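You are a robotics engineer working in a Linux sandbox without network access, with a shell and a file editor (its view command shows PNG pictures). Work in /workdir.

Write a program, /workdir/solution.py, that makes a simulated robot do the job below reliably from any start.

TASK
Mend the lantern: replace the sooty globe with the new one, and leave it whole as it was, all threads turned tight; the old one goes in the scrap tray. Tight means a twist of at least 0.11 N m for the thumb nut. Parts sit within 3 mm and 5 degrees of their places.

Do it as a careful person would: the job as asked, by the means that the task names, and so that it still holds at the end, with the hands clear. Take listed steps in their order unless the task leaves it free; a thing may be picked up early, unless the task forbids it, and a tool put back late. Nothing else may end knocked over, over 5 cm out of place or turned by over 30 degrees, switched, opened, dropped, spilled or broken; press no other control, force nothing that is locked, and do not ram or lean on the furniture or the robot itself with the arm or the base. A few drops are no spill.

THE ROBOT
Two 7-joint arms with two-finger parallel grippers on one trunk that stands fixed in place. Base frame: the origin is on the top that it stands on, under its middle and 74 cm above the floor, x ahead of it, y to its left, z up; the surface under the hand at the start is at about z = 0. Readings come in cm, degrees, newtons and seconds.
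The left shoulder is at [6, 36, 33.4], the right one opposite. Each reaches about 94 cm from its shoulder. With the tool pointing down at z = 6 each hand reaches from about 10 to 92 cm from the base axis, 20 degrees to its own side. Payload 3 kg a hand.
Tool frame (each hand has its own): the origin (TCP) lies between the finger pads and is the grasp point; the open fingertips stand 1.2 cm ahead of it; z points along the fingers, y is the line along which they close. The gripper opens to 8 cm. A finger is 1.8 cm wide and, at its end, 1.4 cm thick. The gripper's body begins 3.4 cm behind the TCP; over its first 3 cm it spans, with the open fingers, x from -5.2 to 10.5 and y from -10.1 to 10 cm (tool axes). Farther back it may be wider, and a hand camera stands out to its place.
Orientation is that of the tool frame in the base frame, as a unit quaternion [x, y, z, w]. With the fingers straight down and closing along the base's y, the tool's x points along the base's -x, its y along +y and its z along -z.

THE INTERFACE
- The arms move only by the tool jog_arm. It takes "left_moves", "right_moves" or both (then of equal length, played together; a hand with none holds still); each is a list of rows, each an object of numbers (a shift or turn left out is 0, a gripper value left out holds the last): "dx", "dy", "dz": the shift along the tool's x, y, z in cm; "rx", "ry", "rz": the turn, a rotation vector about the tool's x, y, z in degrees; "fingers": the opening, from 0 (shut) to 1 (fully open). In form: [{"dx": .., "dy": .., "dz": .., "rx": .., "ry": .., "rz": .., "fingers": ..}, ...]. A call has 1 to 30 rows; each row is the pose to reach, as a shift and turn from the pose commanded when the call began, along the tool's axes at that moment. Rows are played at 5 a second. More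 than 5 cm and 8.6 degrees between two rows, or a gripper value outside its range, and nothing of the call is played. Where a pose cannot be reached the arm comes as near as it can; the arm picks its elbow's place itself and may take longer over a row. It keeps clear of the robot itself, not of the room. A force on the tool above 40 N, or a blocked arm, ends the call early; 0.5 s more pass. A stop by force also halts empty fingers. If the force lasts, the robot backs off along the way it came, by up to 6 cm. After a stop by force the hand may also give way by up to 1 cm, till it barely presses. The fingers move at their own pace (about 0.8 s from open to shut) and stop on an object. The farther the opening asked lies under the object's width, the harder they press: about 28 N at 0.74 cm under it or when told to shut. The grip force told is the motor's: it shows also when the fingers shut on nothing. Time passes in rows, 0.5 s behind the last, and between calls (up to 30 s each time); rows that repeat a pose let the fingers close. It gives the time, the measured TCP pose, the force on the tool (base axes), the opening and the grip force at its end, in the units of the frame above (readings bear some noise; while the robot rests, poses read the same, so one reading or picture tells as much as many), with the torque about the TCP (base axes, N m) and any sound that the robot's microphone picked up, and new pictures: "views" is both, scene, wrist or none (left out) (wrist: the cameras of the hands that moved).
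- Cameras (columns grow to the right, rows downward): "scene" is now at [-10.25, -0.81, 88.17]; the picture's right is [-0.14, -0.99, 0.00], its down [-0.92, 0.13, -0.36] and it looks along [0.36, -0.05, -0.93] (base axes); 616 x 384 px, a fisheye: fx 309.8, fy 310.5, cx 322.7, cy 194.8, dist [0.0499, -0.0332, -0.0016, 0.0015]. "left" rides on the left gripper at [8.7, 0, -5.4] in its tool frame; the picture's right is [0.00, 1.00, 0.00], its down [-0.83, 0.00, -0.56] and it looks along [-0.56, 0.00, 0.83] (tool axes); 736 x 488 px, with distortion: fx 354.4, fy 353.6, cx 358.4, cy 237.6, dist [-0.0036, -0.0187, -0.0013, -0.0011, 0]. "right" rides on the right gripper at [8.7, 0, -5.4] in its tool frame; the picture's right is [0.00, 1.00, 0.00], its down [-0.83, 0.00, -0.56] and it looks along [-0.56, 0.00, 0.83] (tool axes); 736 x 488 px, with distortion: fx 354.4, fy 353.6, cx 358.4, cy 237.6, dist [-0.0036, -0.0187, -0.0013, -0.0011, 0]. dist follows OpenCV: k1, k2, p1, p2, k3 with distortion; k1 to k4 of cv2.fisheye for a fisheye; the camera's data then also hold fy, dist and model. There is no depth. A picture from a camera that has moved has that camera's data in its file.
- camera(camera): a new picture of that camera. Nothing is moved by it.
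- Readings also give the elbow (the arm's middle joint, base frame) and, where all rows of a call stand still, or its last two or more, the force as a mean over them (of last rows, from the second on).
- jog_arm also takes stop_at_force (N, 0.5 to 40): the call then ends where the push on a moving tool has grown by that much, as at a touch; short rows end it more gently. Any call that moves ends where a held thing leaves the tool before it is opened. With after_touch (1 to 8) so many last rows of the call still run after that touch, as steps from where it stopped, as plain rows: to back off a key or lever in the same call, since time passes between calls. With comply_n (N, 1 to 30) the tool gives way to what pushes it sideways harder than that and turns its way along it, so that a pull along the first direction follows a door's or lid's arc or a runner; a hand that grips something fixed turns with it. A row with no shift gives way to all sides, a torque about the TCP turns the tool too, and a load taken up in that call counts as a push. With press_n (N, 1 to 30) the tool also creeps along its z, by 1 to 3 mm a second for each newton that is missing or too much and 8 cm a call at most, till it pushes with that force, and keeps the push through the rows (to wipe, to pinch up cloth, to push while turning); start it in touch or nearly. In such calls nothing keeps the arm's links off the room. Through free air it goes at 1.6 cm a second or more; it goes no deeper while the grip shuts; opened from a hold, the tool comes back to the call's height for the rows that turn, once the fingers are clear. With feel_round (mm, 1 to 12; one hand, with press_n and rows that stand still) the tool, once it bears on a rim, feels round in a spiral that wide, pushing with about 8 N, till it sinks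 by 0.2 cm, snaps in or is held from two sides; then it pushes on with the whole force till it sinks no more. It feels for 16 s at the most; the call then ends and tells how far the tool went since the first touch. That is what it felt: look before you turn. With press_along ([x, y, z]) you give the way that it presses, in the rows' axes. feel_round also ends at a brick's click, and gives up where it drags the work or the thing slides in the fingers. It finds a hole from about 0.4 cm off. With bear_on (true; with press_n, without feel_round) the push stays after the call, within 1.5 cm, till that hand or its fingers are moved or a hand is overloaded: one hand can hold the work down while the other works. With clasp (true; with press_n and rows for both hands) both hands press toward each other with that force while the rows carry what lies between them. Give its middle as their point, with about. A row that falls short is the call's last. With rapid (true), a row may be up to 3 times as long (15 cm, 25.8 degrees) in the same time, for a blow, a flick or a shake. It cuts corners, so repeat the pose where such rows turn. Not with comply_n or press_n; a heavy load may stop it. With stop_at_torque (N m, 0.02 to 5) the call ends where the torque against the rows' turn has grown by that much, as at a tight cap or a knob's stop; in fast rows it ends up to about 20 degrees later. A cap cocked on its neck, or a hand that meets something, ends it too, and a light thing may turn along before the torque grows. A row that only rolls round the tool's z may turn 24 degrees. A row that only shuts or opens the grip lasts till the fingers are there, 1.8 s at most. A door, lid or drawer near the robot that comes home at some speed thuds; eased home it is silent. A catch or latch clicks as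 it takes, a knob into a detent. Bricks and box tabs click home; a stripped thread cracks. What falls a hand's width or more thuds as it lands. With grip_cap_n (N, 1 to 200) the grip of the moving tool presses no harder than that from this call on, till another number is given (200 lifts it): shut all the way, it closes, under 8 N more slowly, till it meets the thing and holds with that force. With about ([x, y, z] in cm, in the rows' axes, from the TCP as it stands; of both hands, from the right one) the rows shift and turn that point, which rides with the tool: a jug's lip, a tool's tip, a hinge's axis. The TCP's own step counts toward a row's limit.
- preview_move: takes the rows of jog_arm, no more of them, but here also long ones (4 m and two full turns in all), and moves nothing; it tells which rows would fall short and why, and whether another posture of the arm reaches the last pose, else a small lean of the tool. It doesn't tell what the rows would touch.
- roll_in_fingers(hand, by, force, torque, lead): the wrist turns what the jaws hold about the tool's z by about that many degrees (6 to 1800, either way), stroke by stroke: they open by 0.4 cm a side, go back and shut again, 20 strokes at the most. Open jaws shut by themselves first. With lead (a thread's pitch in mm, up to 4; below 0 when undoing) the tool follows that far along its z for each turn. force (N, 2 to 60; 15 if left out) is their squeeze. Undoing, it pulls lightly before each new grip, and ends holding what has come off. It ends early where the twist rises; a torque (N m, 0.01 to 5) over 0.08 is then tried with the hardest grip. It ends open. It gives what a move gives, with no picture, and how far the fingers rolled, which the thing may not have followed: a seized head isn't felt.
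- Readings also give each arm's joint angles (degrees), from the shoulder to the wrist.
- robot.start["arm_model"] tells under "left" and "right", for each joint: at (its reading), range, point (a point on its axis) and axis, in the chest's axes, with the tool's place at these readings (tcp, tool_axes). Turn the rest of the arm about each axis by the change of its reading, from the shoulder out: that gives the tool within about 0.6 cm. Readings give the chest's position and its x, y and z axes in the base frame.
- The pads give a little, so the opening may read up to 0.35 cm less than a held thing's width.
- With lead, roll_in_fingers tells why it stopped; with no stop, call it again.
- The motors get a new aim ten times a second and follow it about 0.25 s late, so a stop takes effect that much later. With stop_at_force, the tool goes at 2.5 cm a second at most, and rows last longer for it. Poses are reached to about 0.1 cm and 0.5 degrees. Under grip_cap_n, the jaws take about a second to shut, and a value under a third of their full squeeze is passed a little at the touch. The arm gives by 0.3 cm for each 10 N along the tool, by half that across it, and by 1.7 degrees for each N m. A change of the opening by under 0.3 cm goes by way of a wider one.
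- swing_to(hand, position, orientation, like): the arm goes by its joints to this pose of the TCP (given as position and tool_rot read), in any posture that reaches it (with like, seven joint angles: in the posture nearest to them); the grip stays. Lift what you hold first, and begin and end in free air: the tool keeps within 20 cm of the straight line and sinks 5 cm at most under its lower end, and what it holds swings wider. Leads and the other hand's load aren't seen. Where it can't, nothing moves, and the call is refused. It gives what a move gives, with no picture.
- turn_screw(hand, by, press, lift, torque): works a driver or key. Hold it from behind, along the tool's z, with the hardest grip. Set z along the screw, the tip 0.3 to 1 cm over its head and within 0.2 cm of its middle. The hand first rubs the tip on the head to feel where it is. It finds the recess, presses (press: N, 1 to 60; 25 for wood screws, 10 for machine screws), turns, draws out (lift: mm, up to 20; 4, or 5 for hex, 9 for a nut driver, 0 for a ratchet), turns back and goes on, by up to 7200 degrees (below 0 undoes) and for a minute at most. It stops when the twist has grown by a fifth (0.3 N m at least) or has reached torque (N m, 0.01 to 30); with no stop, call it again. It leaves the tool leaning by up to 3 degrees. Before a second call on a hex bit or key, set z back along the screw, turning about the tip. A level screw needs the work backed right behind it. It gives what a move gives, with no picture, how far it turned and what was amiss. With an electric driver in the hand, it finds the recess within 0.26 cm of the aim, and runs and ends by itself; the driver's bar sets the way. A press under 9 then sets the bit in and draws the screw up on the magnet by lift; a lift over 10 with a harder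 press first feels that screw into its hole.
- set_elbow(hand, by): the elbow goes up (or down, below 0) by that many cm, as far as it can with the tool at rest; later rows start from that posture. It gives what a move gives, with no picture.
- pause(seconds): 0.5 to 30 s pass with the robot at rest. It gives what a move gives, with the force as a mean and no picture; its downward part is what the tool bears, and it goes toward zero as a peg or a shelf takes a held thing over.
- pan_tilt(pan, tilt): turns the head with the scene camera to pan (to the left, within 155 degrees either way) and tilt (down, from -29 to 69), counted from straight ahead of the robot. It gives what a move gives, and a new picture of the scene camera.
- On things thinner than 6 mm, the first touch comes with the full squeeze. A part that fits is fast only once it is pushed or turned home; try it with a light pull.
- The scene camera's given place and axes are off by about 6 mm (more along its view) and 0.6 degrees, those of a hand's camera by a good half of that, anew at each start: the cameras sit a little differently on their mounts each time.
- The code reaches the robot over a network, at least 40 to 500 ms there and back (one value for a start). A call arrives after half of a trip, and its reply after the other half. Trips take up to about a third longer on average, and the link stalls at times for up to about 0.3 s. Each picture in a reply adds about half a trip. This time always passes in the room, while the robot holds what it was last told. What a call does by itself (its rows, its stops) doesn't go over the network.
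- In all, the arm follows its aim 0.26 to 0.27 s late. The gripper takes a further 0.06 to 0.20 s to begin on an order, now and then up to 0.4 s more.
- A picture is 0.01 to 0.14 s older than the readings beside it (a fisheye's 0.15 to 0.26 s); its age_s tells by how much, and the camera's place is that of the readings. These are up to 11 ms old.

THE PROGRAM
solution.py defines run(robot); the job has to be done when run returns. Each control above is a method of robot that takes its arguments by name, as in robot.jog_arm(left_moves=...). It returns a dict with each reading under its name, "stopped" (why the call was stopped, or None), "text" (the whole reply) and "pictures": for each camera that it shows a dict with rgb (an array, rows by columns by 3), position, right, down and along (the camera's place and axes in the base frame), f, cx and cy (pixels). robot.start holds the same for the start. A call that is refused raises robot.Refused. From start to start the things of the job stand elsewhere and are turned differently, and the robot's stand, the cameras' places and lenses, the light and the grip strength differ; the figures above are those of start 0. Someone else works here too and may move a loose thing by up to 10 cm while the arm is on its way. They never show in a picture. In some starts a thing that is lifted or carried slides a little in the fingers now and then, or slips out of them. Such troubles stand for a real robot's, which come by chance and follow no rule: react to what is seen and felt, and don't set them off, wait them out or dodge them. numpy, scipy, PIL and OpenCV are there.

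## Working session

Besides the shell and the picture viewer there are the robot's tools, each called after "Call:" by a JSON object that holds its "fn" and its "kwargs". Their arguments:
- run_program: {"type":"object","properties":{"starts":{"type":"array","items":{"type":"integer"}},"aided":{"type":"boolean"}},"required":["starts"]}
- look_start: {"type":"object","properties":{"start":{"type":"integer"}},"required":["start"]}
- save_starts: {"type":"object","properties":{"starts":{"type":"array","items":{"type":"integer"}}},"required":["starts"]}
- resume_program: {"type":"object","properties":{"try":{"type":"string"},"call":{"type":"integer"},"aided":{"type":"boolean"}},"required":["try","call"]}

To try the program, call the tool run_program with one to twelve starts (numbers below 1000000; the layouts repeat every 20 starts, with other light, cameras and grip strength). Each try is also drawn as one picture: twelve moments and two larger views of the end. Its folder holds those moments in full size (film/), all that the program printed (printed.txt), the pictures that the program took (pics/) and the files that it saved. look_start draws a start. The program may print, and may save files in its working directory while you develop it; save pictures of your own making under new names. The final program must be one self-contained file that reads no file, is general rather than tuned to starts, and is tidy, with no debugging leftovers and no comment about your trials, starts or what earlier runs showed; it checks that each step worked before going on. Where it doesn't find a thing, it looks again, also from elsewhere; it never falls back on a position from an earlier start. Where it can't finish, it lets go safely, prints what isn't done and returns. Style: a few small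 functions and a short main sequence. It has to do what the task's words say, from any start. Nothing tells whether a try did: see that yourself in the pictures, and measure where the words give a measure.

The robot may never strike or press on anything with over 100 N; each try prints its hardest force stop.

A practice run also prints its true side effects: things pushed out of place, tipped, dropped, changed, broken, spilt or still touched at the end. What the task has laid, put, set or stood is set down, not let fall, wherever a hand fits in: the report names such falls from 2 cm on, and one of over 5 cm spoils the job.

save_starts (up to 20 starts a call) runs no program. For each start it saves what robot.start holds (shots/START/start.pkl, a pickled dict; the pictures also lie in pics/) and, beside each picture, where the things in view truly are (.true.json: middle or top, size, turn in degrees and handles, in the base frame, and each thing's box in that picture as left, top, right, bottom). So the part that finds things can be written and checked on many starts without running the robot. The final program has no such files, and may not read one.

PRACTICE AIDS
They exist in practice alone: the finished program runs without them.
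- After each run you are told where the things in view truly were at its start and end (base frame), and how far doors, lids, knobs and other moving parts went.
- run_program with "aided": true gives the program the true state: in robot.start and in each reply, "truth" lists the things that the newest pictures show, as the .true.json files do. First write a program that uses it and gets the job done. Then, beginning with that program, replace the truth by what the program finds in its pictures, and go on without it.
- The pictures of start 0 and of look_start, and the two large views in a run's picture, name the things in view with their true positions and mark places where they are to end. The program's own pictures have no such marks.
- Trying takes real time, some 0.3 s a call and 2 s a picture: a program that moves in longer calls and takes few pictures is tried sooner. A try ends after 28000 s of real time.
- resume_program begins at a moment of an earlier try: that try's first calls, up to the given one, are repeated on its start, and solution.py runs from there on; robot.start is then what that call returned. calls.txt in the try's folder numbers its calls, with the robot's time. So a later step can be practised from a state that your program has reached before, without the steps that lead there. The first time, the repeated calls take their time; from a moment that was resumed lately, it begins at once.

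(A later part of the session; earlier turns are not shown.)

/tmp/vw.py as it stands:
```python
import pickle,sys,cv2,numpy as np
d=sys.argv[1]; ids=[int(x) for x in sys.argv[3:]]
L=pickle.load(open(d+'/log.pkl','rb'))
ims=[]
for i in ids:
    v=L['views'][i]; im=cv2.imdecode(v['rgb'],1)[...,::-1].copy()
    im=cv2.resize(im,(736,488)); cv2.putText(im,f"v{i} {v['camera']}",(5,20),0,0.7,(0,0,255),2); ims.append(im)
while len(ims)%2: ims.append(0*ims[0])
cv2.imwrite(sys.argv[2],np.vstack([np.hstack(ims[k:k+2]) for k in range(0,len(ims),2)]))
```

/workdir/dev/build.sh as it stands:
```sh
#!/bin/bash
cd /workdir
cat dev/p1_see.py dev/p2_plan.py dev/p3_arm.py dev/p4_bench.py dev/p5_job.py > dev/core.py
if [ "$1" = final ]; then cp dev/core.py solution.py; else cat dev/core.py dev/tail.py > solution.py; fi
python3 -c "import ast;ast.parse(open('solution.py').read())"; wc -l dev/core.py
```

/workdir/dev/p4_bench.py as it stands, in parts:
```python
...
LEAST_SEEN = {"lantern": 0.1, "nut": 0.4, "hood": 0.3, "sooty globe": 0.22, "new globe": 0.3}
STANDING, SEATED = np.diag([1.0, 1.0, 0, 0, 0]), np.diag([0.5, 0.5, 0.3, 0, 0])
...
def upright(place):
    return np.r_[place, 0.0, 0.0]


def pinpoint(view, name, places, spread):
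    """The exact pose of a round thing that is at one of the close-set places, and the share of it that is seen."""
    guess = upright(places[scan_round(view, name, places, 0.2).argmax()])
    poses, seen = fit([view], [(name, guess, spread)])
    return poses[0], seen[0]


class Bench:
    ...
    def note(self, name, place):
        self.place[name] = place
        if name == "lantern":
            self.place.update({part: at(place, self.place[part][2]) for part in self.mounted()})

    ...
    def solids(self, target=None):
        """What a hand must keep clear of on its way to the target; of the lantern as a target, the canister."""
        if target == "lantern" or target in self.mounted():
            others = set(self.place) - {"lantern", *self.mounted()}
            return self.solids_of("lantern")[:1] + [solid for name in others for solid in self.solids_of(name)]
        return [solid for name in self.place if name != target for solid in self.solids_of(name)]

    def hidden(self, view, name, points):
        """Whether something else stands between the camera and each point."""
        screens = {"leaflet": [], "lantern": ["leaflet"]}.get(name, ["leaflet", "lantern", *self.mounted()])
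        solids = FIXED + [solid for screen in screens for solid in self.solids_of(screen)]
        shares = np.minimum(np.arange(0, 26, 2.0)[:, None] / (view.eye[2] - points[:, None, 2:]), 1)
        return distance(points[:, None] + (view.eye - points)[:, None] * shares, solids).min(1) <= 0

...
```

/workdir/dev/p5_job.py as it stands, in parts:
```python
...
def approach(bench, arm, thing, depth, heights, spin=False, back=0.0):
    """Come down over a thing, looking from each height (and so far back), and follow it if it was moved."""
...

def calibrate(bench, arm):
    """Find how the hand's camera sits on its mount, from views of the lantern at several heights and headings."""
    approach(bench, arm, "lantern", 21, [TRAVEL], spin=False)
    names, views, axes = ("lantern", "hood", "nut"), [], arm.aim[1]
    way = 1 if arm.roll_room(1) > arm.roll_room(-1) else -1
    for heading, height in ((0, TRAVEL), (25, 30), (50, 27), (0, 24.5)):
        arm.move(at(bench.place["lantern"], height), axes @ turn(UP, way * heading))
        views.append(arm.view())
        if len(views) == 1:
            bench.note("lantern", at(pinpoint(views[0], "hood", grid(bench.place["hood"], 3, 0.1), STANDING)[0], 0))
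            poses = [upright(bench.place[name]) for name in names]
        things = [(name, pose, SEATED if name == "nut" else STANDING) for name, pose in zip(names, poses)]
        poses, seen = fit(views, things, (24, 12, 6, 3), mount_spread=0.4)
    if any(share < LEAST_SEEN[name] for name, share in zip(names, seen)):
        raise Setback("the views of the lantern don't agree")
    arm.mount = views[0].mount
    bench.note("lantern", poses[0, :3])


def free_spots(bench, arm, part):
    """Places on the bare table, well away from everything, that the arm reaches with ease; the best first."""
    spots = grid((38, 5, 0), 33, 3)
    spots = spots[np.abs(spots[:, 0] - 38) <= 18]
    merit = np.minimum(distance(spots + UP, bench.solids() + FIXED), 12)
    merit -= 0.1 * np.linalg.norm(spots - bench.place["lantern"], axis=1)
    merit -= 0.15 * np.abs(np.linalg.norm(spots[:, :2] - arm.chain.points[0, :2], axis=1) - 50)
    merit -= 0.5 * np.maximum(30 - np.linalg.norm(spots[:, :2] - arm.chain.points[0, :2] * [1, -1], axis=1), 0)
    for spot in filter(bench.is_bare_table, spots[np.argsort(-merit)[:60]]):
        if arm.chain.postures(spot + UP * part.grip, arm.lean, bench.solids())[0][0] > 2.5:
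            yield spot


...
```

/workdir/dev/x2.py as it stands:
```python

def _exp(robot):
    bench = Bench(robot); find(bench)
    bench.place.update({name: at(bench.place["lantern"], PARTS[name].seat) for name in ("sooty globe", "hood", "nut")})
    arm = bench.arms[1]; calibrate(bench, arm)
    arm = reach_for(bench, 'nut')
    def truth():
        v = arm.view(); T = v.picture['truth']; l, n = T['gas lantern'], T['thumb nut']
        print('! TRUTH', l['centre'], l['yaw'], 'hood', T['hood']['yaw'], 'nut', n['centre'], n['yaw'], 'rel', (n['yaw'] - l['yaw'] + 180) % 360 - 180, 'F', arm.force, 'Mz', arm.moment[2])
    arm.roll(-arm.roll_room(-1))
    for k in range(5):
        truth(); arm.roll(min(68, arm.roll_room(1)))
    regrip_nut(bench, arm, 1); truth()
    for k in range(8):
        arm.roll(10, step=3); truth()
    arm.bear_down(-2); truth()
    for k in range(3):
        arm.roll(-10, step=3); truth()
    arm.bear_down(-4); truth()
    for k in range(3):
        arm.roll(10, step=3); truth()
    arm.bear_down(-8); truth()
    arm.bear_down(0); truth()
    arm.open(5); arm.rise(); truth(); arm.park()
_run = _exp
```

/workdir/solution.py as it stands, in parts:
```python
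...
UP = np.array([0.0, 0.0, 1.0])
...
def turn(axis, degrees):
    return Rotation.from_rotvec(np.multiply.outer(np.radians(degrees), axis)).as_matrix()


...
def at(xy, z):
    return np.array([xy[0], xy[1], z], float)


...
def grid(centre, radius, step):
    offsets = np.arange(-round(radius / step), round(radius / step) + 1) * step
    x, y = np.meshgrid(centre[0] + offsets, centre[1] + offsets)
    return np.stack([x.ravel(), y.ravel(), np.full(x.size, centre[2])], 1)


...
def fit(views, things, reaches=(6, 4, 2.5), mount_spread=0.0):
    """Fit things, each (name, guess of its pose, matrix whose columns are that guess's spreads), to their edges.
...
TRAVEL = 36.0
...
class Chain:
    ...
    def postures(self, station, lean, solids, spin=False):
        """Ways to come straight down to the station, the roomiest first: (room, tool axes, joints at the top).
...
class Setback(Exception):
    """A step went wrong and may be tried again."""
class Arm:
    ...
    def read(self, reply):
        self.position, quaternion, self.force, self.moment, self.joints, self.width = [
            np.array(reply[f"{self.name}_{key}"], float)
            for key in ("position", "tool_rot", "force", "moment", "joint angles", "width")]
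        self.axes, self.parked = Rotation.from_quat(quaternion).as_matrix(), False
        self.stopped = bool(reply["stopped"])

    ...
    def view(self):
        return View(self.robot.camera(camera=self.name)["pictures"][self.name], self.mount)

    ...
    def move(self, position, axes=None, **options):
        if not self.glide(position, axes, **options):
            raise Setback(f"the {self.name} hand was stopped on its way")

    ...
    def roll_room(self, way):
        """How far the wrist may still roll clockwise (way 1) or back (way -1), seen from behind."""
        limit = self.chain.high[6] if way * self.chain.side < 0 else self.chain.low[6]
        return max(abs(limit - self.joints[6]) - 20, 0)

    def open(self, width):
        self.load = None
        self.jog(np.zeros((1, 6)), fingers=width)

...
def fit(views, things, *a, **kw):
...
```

```bash
cd /workdir; cat runs/016_start4/log.txt | cut -c1-200; sed -n 30,58p runs/015_start4/printed.txt | cut -c1-200;  python3 /tmp/vw.py runs/016_start4 /tmp/a.png 2 3 4 5
```

```text
  1    3.8 l swing<park               p[14.22 96.4  47.51] F[-0.3  0.4 -0.1] Mz0.0 w7.97 g0.1 q7 -0 
  2    9.2 r swing<park               p[ 14.26 -96.35  47.57] F[-0.1 -1.2 -0.1] Mz0.0 w7.99 g0.0 q7 -0 
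      sight v0 call 4 leaflet True score 0.64 [ 59.5 -13.5   0. ] 
      sight v0 call 4 lantern True score 0.52 [28.  16.2  0. ] true [26.6  16.5   0.05] tilt 0
      sight v0 call 4 tray True score 1.00 [21. -1.  0.] true [21.1 -0.1  0. ] tilt None
  5   23.6 r swing<go_over            p[27.96 16.21 35.98] F[ 0.1 -0.5 -0.1] Mz0.04 w7.99 g0.1 q7 -39 
  7   25.0 r approach<calibrate       p[27.99 16.18 35.98] F[-0.4 -0.7  0. ] Mz-0.03 w7.99 g0.0 q7 -39 
      sight v1 call 8 lantern True score 0.56 [26.8 16.8  0. ] true [26.6  16.5   0.05] tilt 0
  9   26.7 r calibrate<_exp           p[26.83 16.78 35.96] F[-0.4  0.4 -0.8] Mz-0.04 w7.99 g0.0 q7 -38 
        fit calibrate v[2] hood [26.84 16.31 16.1   0.    0.  ] seen 0.69 err [ 0.24 -0.19  0.  ] tilt 0 yaw -97.0
        fit _exp v[2] lantern [26.7  16.81  0.    0.    0.  ] seen 0.09 err [ 0.1   0.31 -0.05] tilt 0 yaw -97.0
        fit _exp v[2] hood [26.89 16.13 16.1   0.    0.  ] seen 0.75 err [ 0.29 -0.37  0.  ] tilt 0 yaw -97.0
        fit _exp v[2] nut [26.85 16.27 19.    0.    0.  ] seen 0.66 err [ 0.25 -0.23 -0.35] tilt 0 yaw -97.0
        mount [ 0.   -0.24  0.3   0.1   0.01  0.01]
 11   29.2 r calibrate<_exp           p[26.79 16.29 30.01] F[-0.3 -1.  -0.9] Mz-0.01 w7.99 g0.1 q7 -63 
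        fit _exp v[2, 3] lantern [25.25 18.28  0.    0.    0.  ] seen 0.03 err [-1.35  1.78 -0.05] tilt 0 yaw -97.0
        fit _exp v[2, 3] hood [26.57 16.48 16.1   0.    0.  ] seen 0.72 err [-0.03 -0.02  0.  ] tilt 0 yaw -97.0
        fit _exp v[2, 3] nut [26.53 16.52 19.19  0.    0.  ] seen 0.69 err [-0.07  0.02 -0.16] tilt 0 yaw -97.0
        mount [ 0.26  0.01  0.51 -0.14 -0.07 -0.1 ]
 13   31.8 r calibrate<_exp           p[26.89 16.38 26.95] F[ 0.3 -0.1 -0.3] Mz0.01 w7.99 g0.0 q7 -87 
        fit _exp v[2, 3, 4] lantern [25.12 18.31  0.    0.    0.  ] seen 0.03 err [-1.48  1.81 -0.05] tilt 0 yaw -97.0
        fit _exp v[2, 3, 4] hood [26.59 16.57 16.1   0.    0.  ] seen 0.69 err [-0.01  0.07  0.  ] tilt 0 yaw -97.0
        fit _exp v[2, 3, 4] nut [26.58 16.57 19.26  0.    0.  ] seen 0.74 err [-0.02  0.07 -0.09] tilt 0 yaw -97.0
        mount [ 0.14  0.01  0.53 -0.29  0.04  0.04]
 15   35.5 r calibrate<_exp           p[26.91 16.41 24.57] F[-0.7 -0.3  0.1] Mz0.01 w7.99 g0.0 q7 -36 
        fit _exp v[2, 3, 4, 5] lantern [25.61 18.7   0.    0.    0.  ] seen 0.02 err [-0.99  2.2  -0.05] tilt 0 yaw -97.0
        fit _exp v[2, 3, 4, 5] hood [26.56 16.53 16.1   0.    0.  ] seen 0.67 err [-0.04  0.03  0.  ] tilt 0 yaw -97.0
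        fit _exp v[2, 3, 4, 5] nut [26.55 16.53 19.29  0.    0.  ] seen 0.79 err [-0.05  0.03 -0.06] tilt 0 yaw -97.0
        mount [ 0.22  0.1   0.52 -0.04 -0.03  0.05]
END clock 35.5 calls 16 views 6 cpu 10
        fit look_over v[3, 4, 5, 6] lantern [26.5  16.45  0.    0.    0.  ] seen 0.25 err [-0.1  -0.05 -0.05] tilt 0 yaw -97.0
        fit look_over v[3, 4, 5, 6] hood [26.51 16.45 16.1   0.    0.  ] seen 0.67 err [-0.09 -0.05  0.  ] tilt 0 yaw -97.0
        fit look_over v[3, 4, 5, 6] nut [26.52 16.44 19.31  0.    0.  ] seen 0.79 err [-0.08 -0.06 -0.04] tilt 0 yaw -97.0
        mount [ 0.05  0.02 -0.14  0.01 -0.15  0.16]
 19   40.1 l rise<park                p[26.46 16.54 36.01] F[-0.1 -0.1  0.1] Mz0.03 w7.97 g0.1 q7 -53 
 20   45.3 l swing<park               p[14.43 96.36 47.54] F[ 0.5  0.2 -0.8] Mz-0.02 w7.97 g0.2 q7 -0 
 21   52.2 r swing<go_over            p[26.51 16.51 35.98] F[ 0.1 -0.4  0.5] Mz0.03 w7.99 g0.0 q7 -40 
 23   53.6 r approach<calibrate       p[26.51 16.51 36.01] F[ 0.3 -0.4  0. ] Mz0.02 w7.99 g0.0 q7 -40 
      sight v7 call 24 lantern True score 0.56 [27.1  16.45  0.  ] true [26.6  16.5   0.05] tilt 0
 25   55.3 r calibrate<look_over      p[27.09 16.52 36.04] F[ 0.2 -1.3 -0.2] Mz-0.03 w7.99 g0.0 q7 -40 
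        fit calibrate v[8] hood [26.83 16.3  16.1   0.    0.  ] seen 0.64 err [ 0.23 -0.2   0.  ] tilt 0 yaw -97.0
        fit look_over v[8] lantern [26.89 16.19  0.    0.    0.  ] seen 0.23 err [ 0.29 -0.31 -0.05] tilt 0 yaw -97.0
        fit look_over v[8] hood [26.86 16.22 16.1   0.    0.  ] seen 0.81 err [ 0.26 -0.28  0.  ] tilt 0 yaw -97.0
        fit look_over v[8] nut [26.83 16.32 19.08  0.    0.  ] seen 0.64 err [ 0.23 -0.18 -0.27] tilt 0 yaw -97.0
        mount [ 0.01 -0.19  0.32  0.02 -0.   -0.  ]
 27   57.8 r calibrate<look_over      p[26.75 16.46 30.05] F[-0.2 -0.2  0.2] Mz0.0 w7.99 g0.0 q7 -64 
        fit look_over v[8, 9] lantern [26.58 16.61  0.    0.    0.  ] seen 0.24 err [-0.02  0.11 -0.05] tilt 0 yaw -97.0
        fit look_over v[8, 9] hood [26.55 16.57 16.1   0.    0.  ] seen 0.74 err [-0.05  0.07  0.  ] tilt 0 yaw -97.0
        fit look_over v[8, 9] nut [26.52 16.61 19.19  0.    0.  ] seen 0.69 err [-0.08  0.11 -0.16] tilt 0 yaw -97.0
        mount [ 0.23  0.06  0.55 -0.2  -0.06 -0.08]
 29   60.3 r calibrate<look_over      p[26.76 16.27 26.96] F[ 0.7 -0.2 -0.3] Mz-0.01 w7.99 g0.1 q7 -88 
        fit look_over v[8, 9, 10] lantern [26.72 16.61  0.    0.    0.  ] seen 0.24 err [ 0.12  0.11 -0.05] tilt 0 yaw -97.0
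        fit look_over v[8, 9, 10] hood [26.67 16.51 16.1   0.    0.  ] seen 0.71 err [0.07 0.01 0.  ] tilt 0 yaw -97.0
        fit look_over v[8, 9, 10] nut [26.65 16.48 19.26  0.    0.  ] seen 0.73 err [ 0.05 -0.02 -0.09] tilt 0 yaw -97.0
        mount [ 0.25 -0.11  0.47 -0.38 -0.28 -0.19]
 31   63.9 r calibrate<look_over      p[26.82 16.25 24.46] F[-0.2  0.  -0.1] Mz0.01 w7.99 g0.0 q7 -38 
        fit look_over v[8, 9, 10, 11] lantern [26.58 16.55  0.    0.    0.  ] seen 0.26 err [-0.02  0.05 -0.05] tilt 0 yaw -97.0
        fit look_over v[8, 9, 10, 11] hood [26.58 16.52 16.1   0.    0.  ] seen 0.68 err [-0.02  0.02  0.  ] tilt 0 yaw -97.0
        fit look_over v[8, 9, 10, 11] nut [26.57 16.52 19.28  0.    0.  ] seen 0.77 err [-0.03  0.02 -0.07] tilt 0 yaw -97.0
```

View /tmp/a.png

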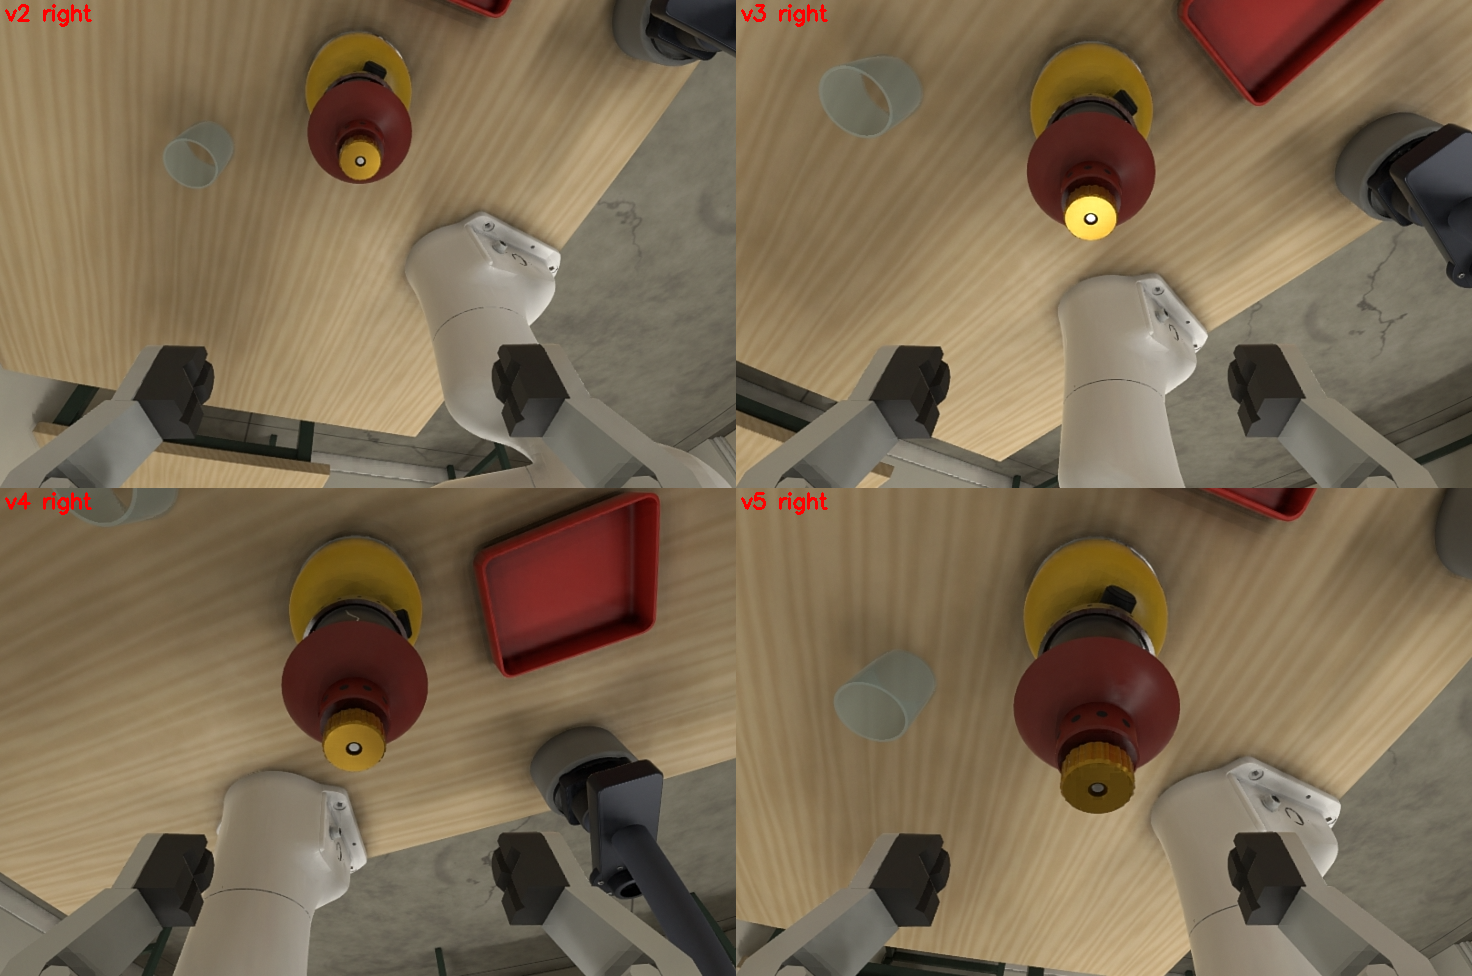

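```bash
cd /workdir; cat /tmp/t2.py; ls shots | tr '\n' ' '
```

```text
import sys; sys.path.insert(0,'dev')
from core import *
import pickle,json
np.set_printoptions(suppress=True, precision=1, linewidth=200)
N={'gas lantern':'lantern','thumb nut':'nut','scrap tray':'tray'}
for s in range(20):
    class R: start=pickle.load(open(f'shots/{s}/start.pkl','rb'))
    b=Bench(R); v=View(R.start['pictures']['scene']); b.overview=v
    T={N.get(o['name'],o['name']):o for o in json.load(open(f'shots/{s}/pics/000_scene.true.json'))['things']}
    b.sight(v,'leaflet')
    for n in ('lantern','tray','new globe'): b.place[n]=at(T[n].get('centre',T[n].get('top')),0); b.heading[n]=T[n]['yaw']
    L=b.place['lantern']
    line=f'{s:2d}'
    for a in b.arms:
        r=lambda t,p,lean=0,spin=False: a.chain.postures(p,lean,b.solids(t),spin)[0][0]
        line+=f" | {a.name} spin {r('lantern',at(L,20.75),0,True):5.1f} hood {r('lantern',at(L,19.2)):5.1f} globe@lan {r('lantern',at(L,15.6),45):5.1f} tray {r('tray',at(b.place['tray'],5.6),45):5.1f} new {r('new globe',at(b.place['new globe'],5.2),45):5.1f} {r('new globe',at(b.place['new globe'],5.2),58):5.1f} spot {next(free_spots(b,a,PARTS['nut']),[0,0])[:2]}"
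    print(line)
0 1 10 11 12 13 14 15 16 17 18 19 2 3 4 5 6 7 8 9 
```

```bash
cd /workdir; python3 /tmp/t2.py
```

```text
 0 | left spin   6.0 hood   6.0 globe@lan   5.9 tray   5.9 new   1.4   0.2 spot [53 23] | right spin   6.0 hood   6.0 globe@lan   5.9 tray   5.7 new   1.5   0.5 spot [38 17]
 1 | left spin   1.5 hood   1.1 globe@lan   5.9 tray   5.9 new   5.8   5.0 spot [50 38] | right spin   6.0 hood   6.0 globe@lan   5.8 tray   5.5 new  -0.2  -0.7 spot [35  2]
 2 | left spin   6.0 hood   6.0 globe@lan   5.9 tray   5.2 new   1.9   1.2 spot [50 14] | right spin   6.0 hood   6.0 globe@lan   5.9 tray   2.0 new   4.2   3.6 spot [32 20]
 3 | left spin -10.0 hood -10.0 globe@lan   5.9 tray   5.7 new   0.0   1.3 spot [56 38] | right spin   1.2 hood   1.3 globe@lan   5.7 tray   4.5 new  -0.3  -1.0 spot [ 56 -28]
 4 | left spin   1.2 hood   0.8 globe@lan   5.9 tray   5.9 new   5.9   5.1 spot [41  5] | right spin   6.0 hood   6.0 globe@lan   5.9 tray   5.6 new   5.6   3.9 spot [41  5]
 5 | left spin -10.0 hood -10.0 globe@lan   5.9 tray   5.0 new   5.9   5.1 spot [38 -1] | right spin   0.7 hood   5.8 globe@lan   5.6 tray   5.0 new   1.8   2.1 spot [32  8]
 6 | left spin -10.0 hood -10.0 globe@lan   5.9 tray   5.7 new   5.7   4.9 spot [56 32] | right spin   2.9 hood   5.8 globe@lan   5.7 tray   5.8 new   5.2   4.4 spot [35  8]
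 7 | left spin   4.0 hood   3.7 globe@lan   5.9 tray   5.9 new   5.9   5.0 spot [53 17] | right spin   6.0 hood   6.0 globe@lan   5.9 tray   5.9 new   5.9   4.9 spot [44 -1]
 8 | left spin   6.0 hood   6.0 globe@lan   5.9 tray   5.9 new   5.8   4.9 spot [50 14] | right spin   6.0 hood   6.0 globe@lan   5.9 tray   4.3 new   5.8   4.8 spot [ 41 -19]
 9 | left spin   6.0 hood   6.0 globe@lan   5.9 tray   5.6 new   5.8   4.9 spot [38  2] | right spin   5.5 hood   5.1 globe@lan   5.9 tray   5.9 new   5.9   5.1 spot [38  2]
10 | left spin   6.0 hood   6.0 globe@lan   5.9 tray   3.0 new   5.3   4.8 spot [50 14] | right spin   6.0 hood   6.0 globe@lan   5.9 tray   3.3 new   5.9   5.0 spot [38 11]
11 | left spin   6.0 hood   5.8 globe@lan   5.9 tray   5.9 new   5.3   4.9 spot [50 11] | right spin   6.0 hood   6.0 globe@lan   5.9 tray   5.9 new   2.9   1.7 spot [50  8]
12 | left spin -10.0 hood -10.0 globe@lan   5.9 tray   4.7 new   1.1   0.1 spot [44  5] | right spin   2.2 hood   5.7 globe@lan   5.7 tray   4.3 new   1.1   0.0 spot [35  5]
13 | left spin   6.0 hood   6.0 globe@lan   5.9 tray   5.8 new   4.3   4.8 spot [50 14] | right spin   6.0 hood   6.0 globe@lan   5.9 tray   5.7 new   5.5   4.8 spot [ 41 -13]
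14 | left spin   6.0 hood   6.0 globe@lan   5.9 tray   5.6 new   5.9   5.1 spot [50 14] | right spin   6.0 hood   6.0 globe@lan   5.9 tray   5.6 new   5.7   4.8 spot [20  8]
15 | left spin   6.0 hood   6.0 globe@lan   5.9 tray   5.9 new   5.9   5.1 spot [56 38] | right spin   6.0 hood   6.0 globe@lan   5.8 tray   5.9 new   2.8   0.4 spot [32 -4]
16 | left spin   6.0 hood   6.0 globe@lan   5.9 tray   5.6 new   5.8   4.9 spot [56 32] | right spin   6.0 hood   6.0 globe@lan   5.9 tray   5.9 new   4.4   2.8 spot [26 23]
17 | left spin   6.0 hood   6.0 globe@lan   5.9 tray   5.2 new   4.6   5.0 spot [50 17] | right spin   6.0 hood   6.0 globe@lan   5.9 tray   5.5 new   4.2   4.7 spot [26 11]
18 | left spin   6.0 hood   6.0 globe@lan   5.8 tray   4.0 new   5.9   5.1 spot [50 14] | right spin   6.0 hood   6.0 globe@lan   5.9 tray   5.1 new   5.7   4.7 spot [20 11]
19 | left spin   4.2 hood   3.9 globe@lan   5.9 tray   5.9 new   5.8   4.9 spot [38  5] | right spin   5.0 hood   4.5 globe@lan   5.9 tray   5.9 new   5.8   4.8 spot [35  8]
```

```bash
cd /workdir; python3 - <<'E'
s=open('dev/p5_job.py').read()
a=s.index('def calibrate(bench, arm):'); b=s.index('def free_spots(')
s=s[:a]+'''def fit_mount(bench, views, names, reaches):
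    """Fit the camera's mount, and the lantern's place, to views of these parts of it; tells whether they agree."""
    things = [(name, upright(bench.place[name]), SEATED if name == "nut" else STANDING) for name in names]
    poses, seen = fit(views, things, reaches, mount_spread=0.4)
    bench.note("lantern", at(poses[0], 0))
    return all(share >= LEAST_SEEN[name] for name, share in zip(names, seen))


def calibrate(bench, arm):
    """Find how the hand's camera sits on its mount, from views of the whole lantern at several heights and rolls."""
    arm.lean = 0 if bench.room(arm, "lantern", at(bench.place["lantern"], 21), 0) > 0 else 45
    approach(bench, arm, "lantern", 21, [TRAVEL])
    views, axes = [], arm.aim[1]
    way = 1 if arm.roll_room(1) > arm.roll_room(-1) else -1
    for roll, height in ((0, TRAVEL), (25, 30), (50, 27), (0, 24.5)):
        arm.move(at(bench.place["lantern"], height), axes @ turn(UP, way * roll))
        views.append(arm.view())
        if len(views) == 1:
            bench.note("lantern", at(pinpoint(views[0], "hood", grid(bench.place["hood"], 3, 0.1), STANDING)[0], 0))
        fit_mount(bench, views, ("hood", "nut"), (24, 12, 6, 3))
    if not fit_mount(bench, views, ("lantern", "hood", "nut"), (6, 4, 3)):
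        raise Setback("the views of the lantern don't agree")
    arm.mount = views[0].mount


'''+s[b:]
open('dev/p5_job.py','w').write(s)
s=open('dev/p4_bench.py').read()
s=s.replace('''    def hidden(self''','''    def room(self, arm, target, station, lean, spin=False):
        return arm.chain.postures(station, lean, self.solids(target), spin)[0][0]

    def hidden(self''')
open('dev/p4_bench.py','w').write(s)
E
sed -i 's/arm = bench.arms\[1\]; calibrate(bench, arm)/calibrate(bench, bench.arms[0]); bench.arms[0].park(); arm = bench.arms[1]; calibrate(bench, arm)/' dev/x2.py
dev/build.sh; cat dev/x2.py >> solution.py
```

```text
961 dev/core.py
```

Call:
{"fn": "run_program", "kwargs": {"starts": [6], "aided": true}}

```text
start 6: the program ran to its end; ended at 164 s after 98 calls; force stops 0; side effects: none; picture: runs/017_start6/film.png
truly, at the start (base frame, cm): gas lantern middle [22.0, 19.6, 10.4], turned -68.0 degrees; new globe middle [51.2, 17.6, 3.1], turned 146.0 degrees; hood middle [22.0, 19.6, 17.7], turned -68.0 degrees; thumb nut middle [22.0, 19.6, 20.1], turned -68.0 degrees; sooty globe middle [22.0, 19.6, 13.5], turned -68.0 degrees; scrap tray top [32.5, -9.7, 0.4], turned -97.0 degrees; leaflet middle [54.9, -16.6, 13.3], turned -97.0 degrees
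truly, at the end (base frame, cm): gas lantern middle [22.0, 19.5, 10.4], turned -147.0 degrees; new globe middle [51.2, 17.6, 3.1], turned 146.0 degrees; hood middle [22.0, 19.5, 17.7], turned -147.0 degrees; thumb nut middle [22.0, 19.5, 20.1], turned -147.0 degrees; sooty globe middle [22.0, 19.5, 13.5], turned -147.0 degrees; scrap tray top [32.5, -9.7, 0.4], turned -97.0 degrees
 0.0 F [ 0.3 -0.6  0.4] Mz 0.03
! TRUTH [22.0, 19.6, 10.4] -68.0 hood -68.0 nut [22.0, 19.6, 20.1] -68.0 rel 0.0 F [-0.4  0.2  0.8] Mz -0.03
! TRUTH [22.0, 19.6, 10.4] -68.0 hood -68.0 nut [22.0, 19.6, 20.1] -68.0 rel 0.0 F [ 0.8  0.  -0.9] Mz 0.02
! TRUTH [22.0, 19.6, 10.4] -68.0 hood -68.0 nut [22.0, 19.6, 20.1] -68.0 rel 0.0 F [ 1.1 -0.3  0.4] Mz 0.0
! TRUTH [22.0, 19.6, 10.4] -77.0 hood -77.0 nut [22.0, 19.6, 20.1] -77.0 rel 0.0 F [-0.1  0.2  0. ] Mz 0.01
! TRUTH [22.0, 19.6, 10.4] -87.0 hood -87.0 nut [22.0, 19.6, 20.1] -87.0 rel 0.0 F [ 0.7  0.6 -0.1] Mz 0.06
! TRUTH [21.9, 19.6, 10.4] -97.0 hood -97.0 nut [21.9, 19.6, 20.1] -97.0 rel 0.0 F [-0.6  1.3  0.2] Mz 0.01
! TRUTH [22.0, 19.6, 10.4] -107.0 hood -107.0 nut [22.0, 19.5, 20.1] -107.0 rel 0.0 F [ 0.1 -0.2  1.1] Mz 0.07
! TRUTH [21.9, 19.5, 10.4] -117.0 hood -117.0 nut [21.9, 19.5, 20.1] -117.0 rel 0.0 F [ 0.3  0.1 -2.9] Mz -0.03
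! TRUTH [22.0, 19.5, 10.4] -127.0 hood -127.0 nut [22.0, 19.6, 20.1] -127.0 rel 0.0 F [ 0.1  0.1 -3.4] Mz 0.03
! TRUTH [21.9, 19.6, 10.4] -137.0 hood -137.0 nut [21.9, 19.6, 20.1] -137.0 rel 0.0 F [-0.1  0.3 -0.9] Mz 0.0
! TRUTH [21.9, 19.6, 10.4] -147.0 hood -147.0 nut [21.9, 19.6, 20.1] -147.0 rel 0.0 F [-0.8  1.1 -1.8] Mz 0.0
! TRUTH [21.9, 19.5, 10.4] -147.0 hood -147.0 nut [21.9, 19.6, 20.1] -147.0 rel 0.0 F [-0.4  0.9 -1.4] Mz 0.0
! TRUTH [22.1, 19.6, 10.4] -137.0 hood -137.0 nut [22.1, 19.6, 20.1] -137.0 rel 0.0 F [ 1.1 -0.3 -0.8] Mz -0.01
! TRUTH [22.0, 19.5, 10.4] -127.0 hood -127.0 nut [22.0, 19.5, 20.1] -127.0 rel 0.0 F [ 0.5  0.  -1.8] Mz 0.02
! TRUTH [22.0, 19.6, 10.4] -117.0 hood -117.0 nut [22.0, 19.6, 20.1] -117.0 rel 0.0 F [ 0.6 -0.3 -1.4] Mz -0.03
! TRUTH [22.0, 19.5, 10.5] -117.0 hood -117.0 nut [21.9, 19.6, 20.2] -117.0 rel 0.0 F [-0.3  0.1 -2.1] Mz 0.04
! TRUTH [22.0, 19.5, 10.5] -127.0 hood -127.0 nut [22.0, 19.5, 20.2] -127.0 rel 0.0 F [-0.1  0.3 -1.3] Mz -0.01
! TRUTH [21.9, 19.5, 10.5] -137.0 hood -137.0 nut [21.9, 19.6, 20.2] -137.0 rel 0.0 F [-0.2 -1.1 -2.2] Mz -0.04
! TRUTH [22.1, 19.5, 10.5] -147.0 hood -147.0 nut [22.1, 19.6, 20.2] -147.0 rel 0.0 F [-1.3  0.2 -2.3] Mz -0.02
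! TRUTH [22.0, 19.5, 10.7] -147.0 hood -147.0 nut [22.1, 19.5, 20.4] -147.0 rel 0.0 F [-0.2 -0.5 -6.1] Mz 0.0
! TRUTH [22.0, 19.5, 10.4] -147.0 hood -147.0 nut [22.0, 19.5, 20.1] -147.0 rel 0.0 F [-0.5  0.  -5.7] Mz -0.01
! TRUTH [22.0, 19.5, 10.4] -147.0 hood -147.0 nut [22.0, 19.5, 20.1] -147.0 rel 0.0 F [-0.8  0.8 -0.5] Mz 0.04
END clock 164.2 calls 98 views 39 cpu 16
```

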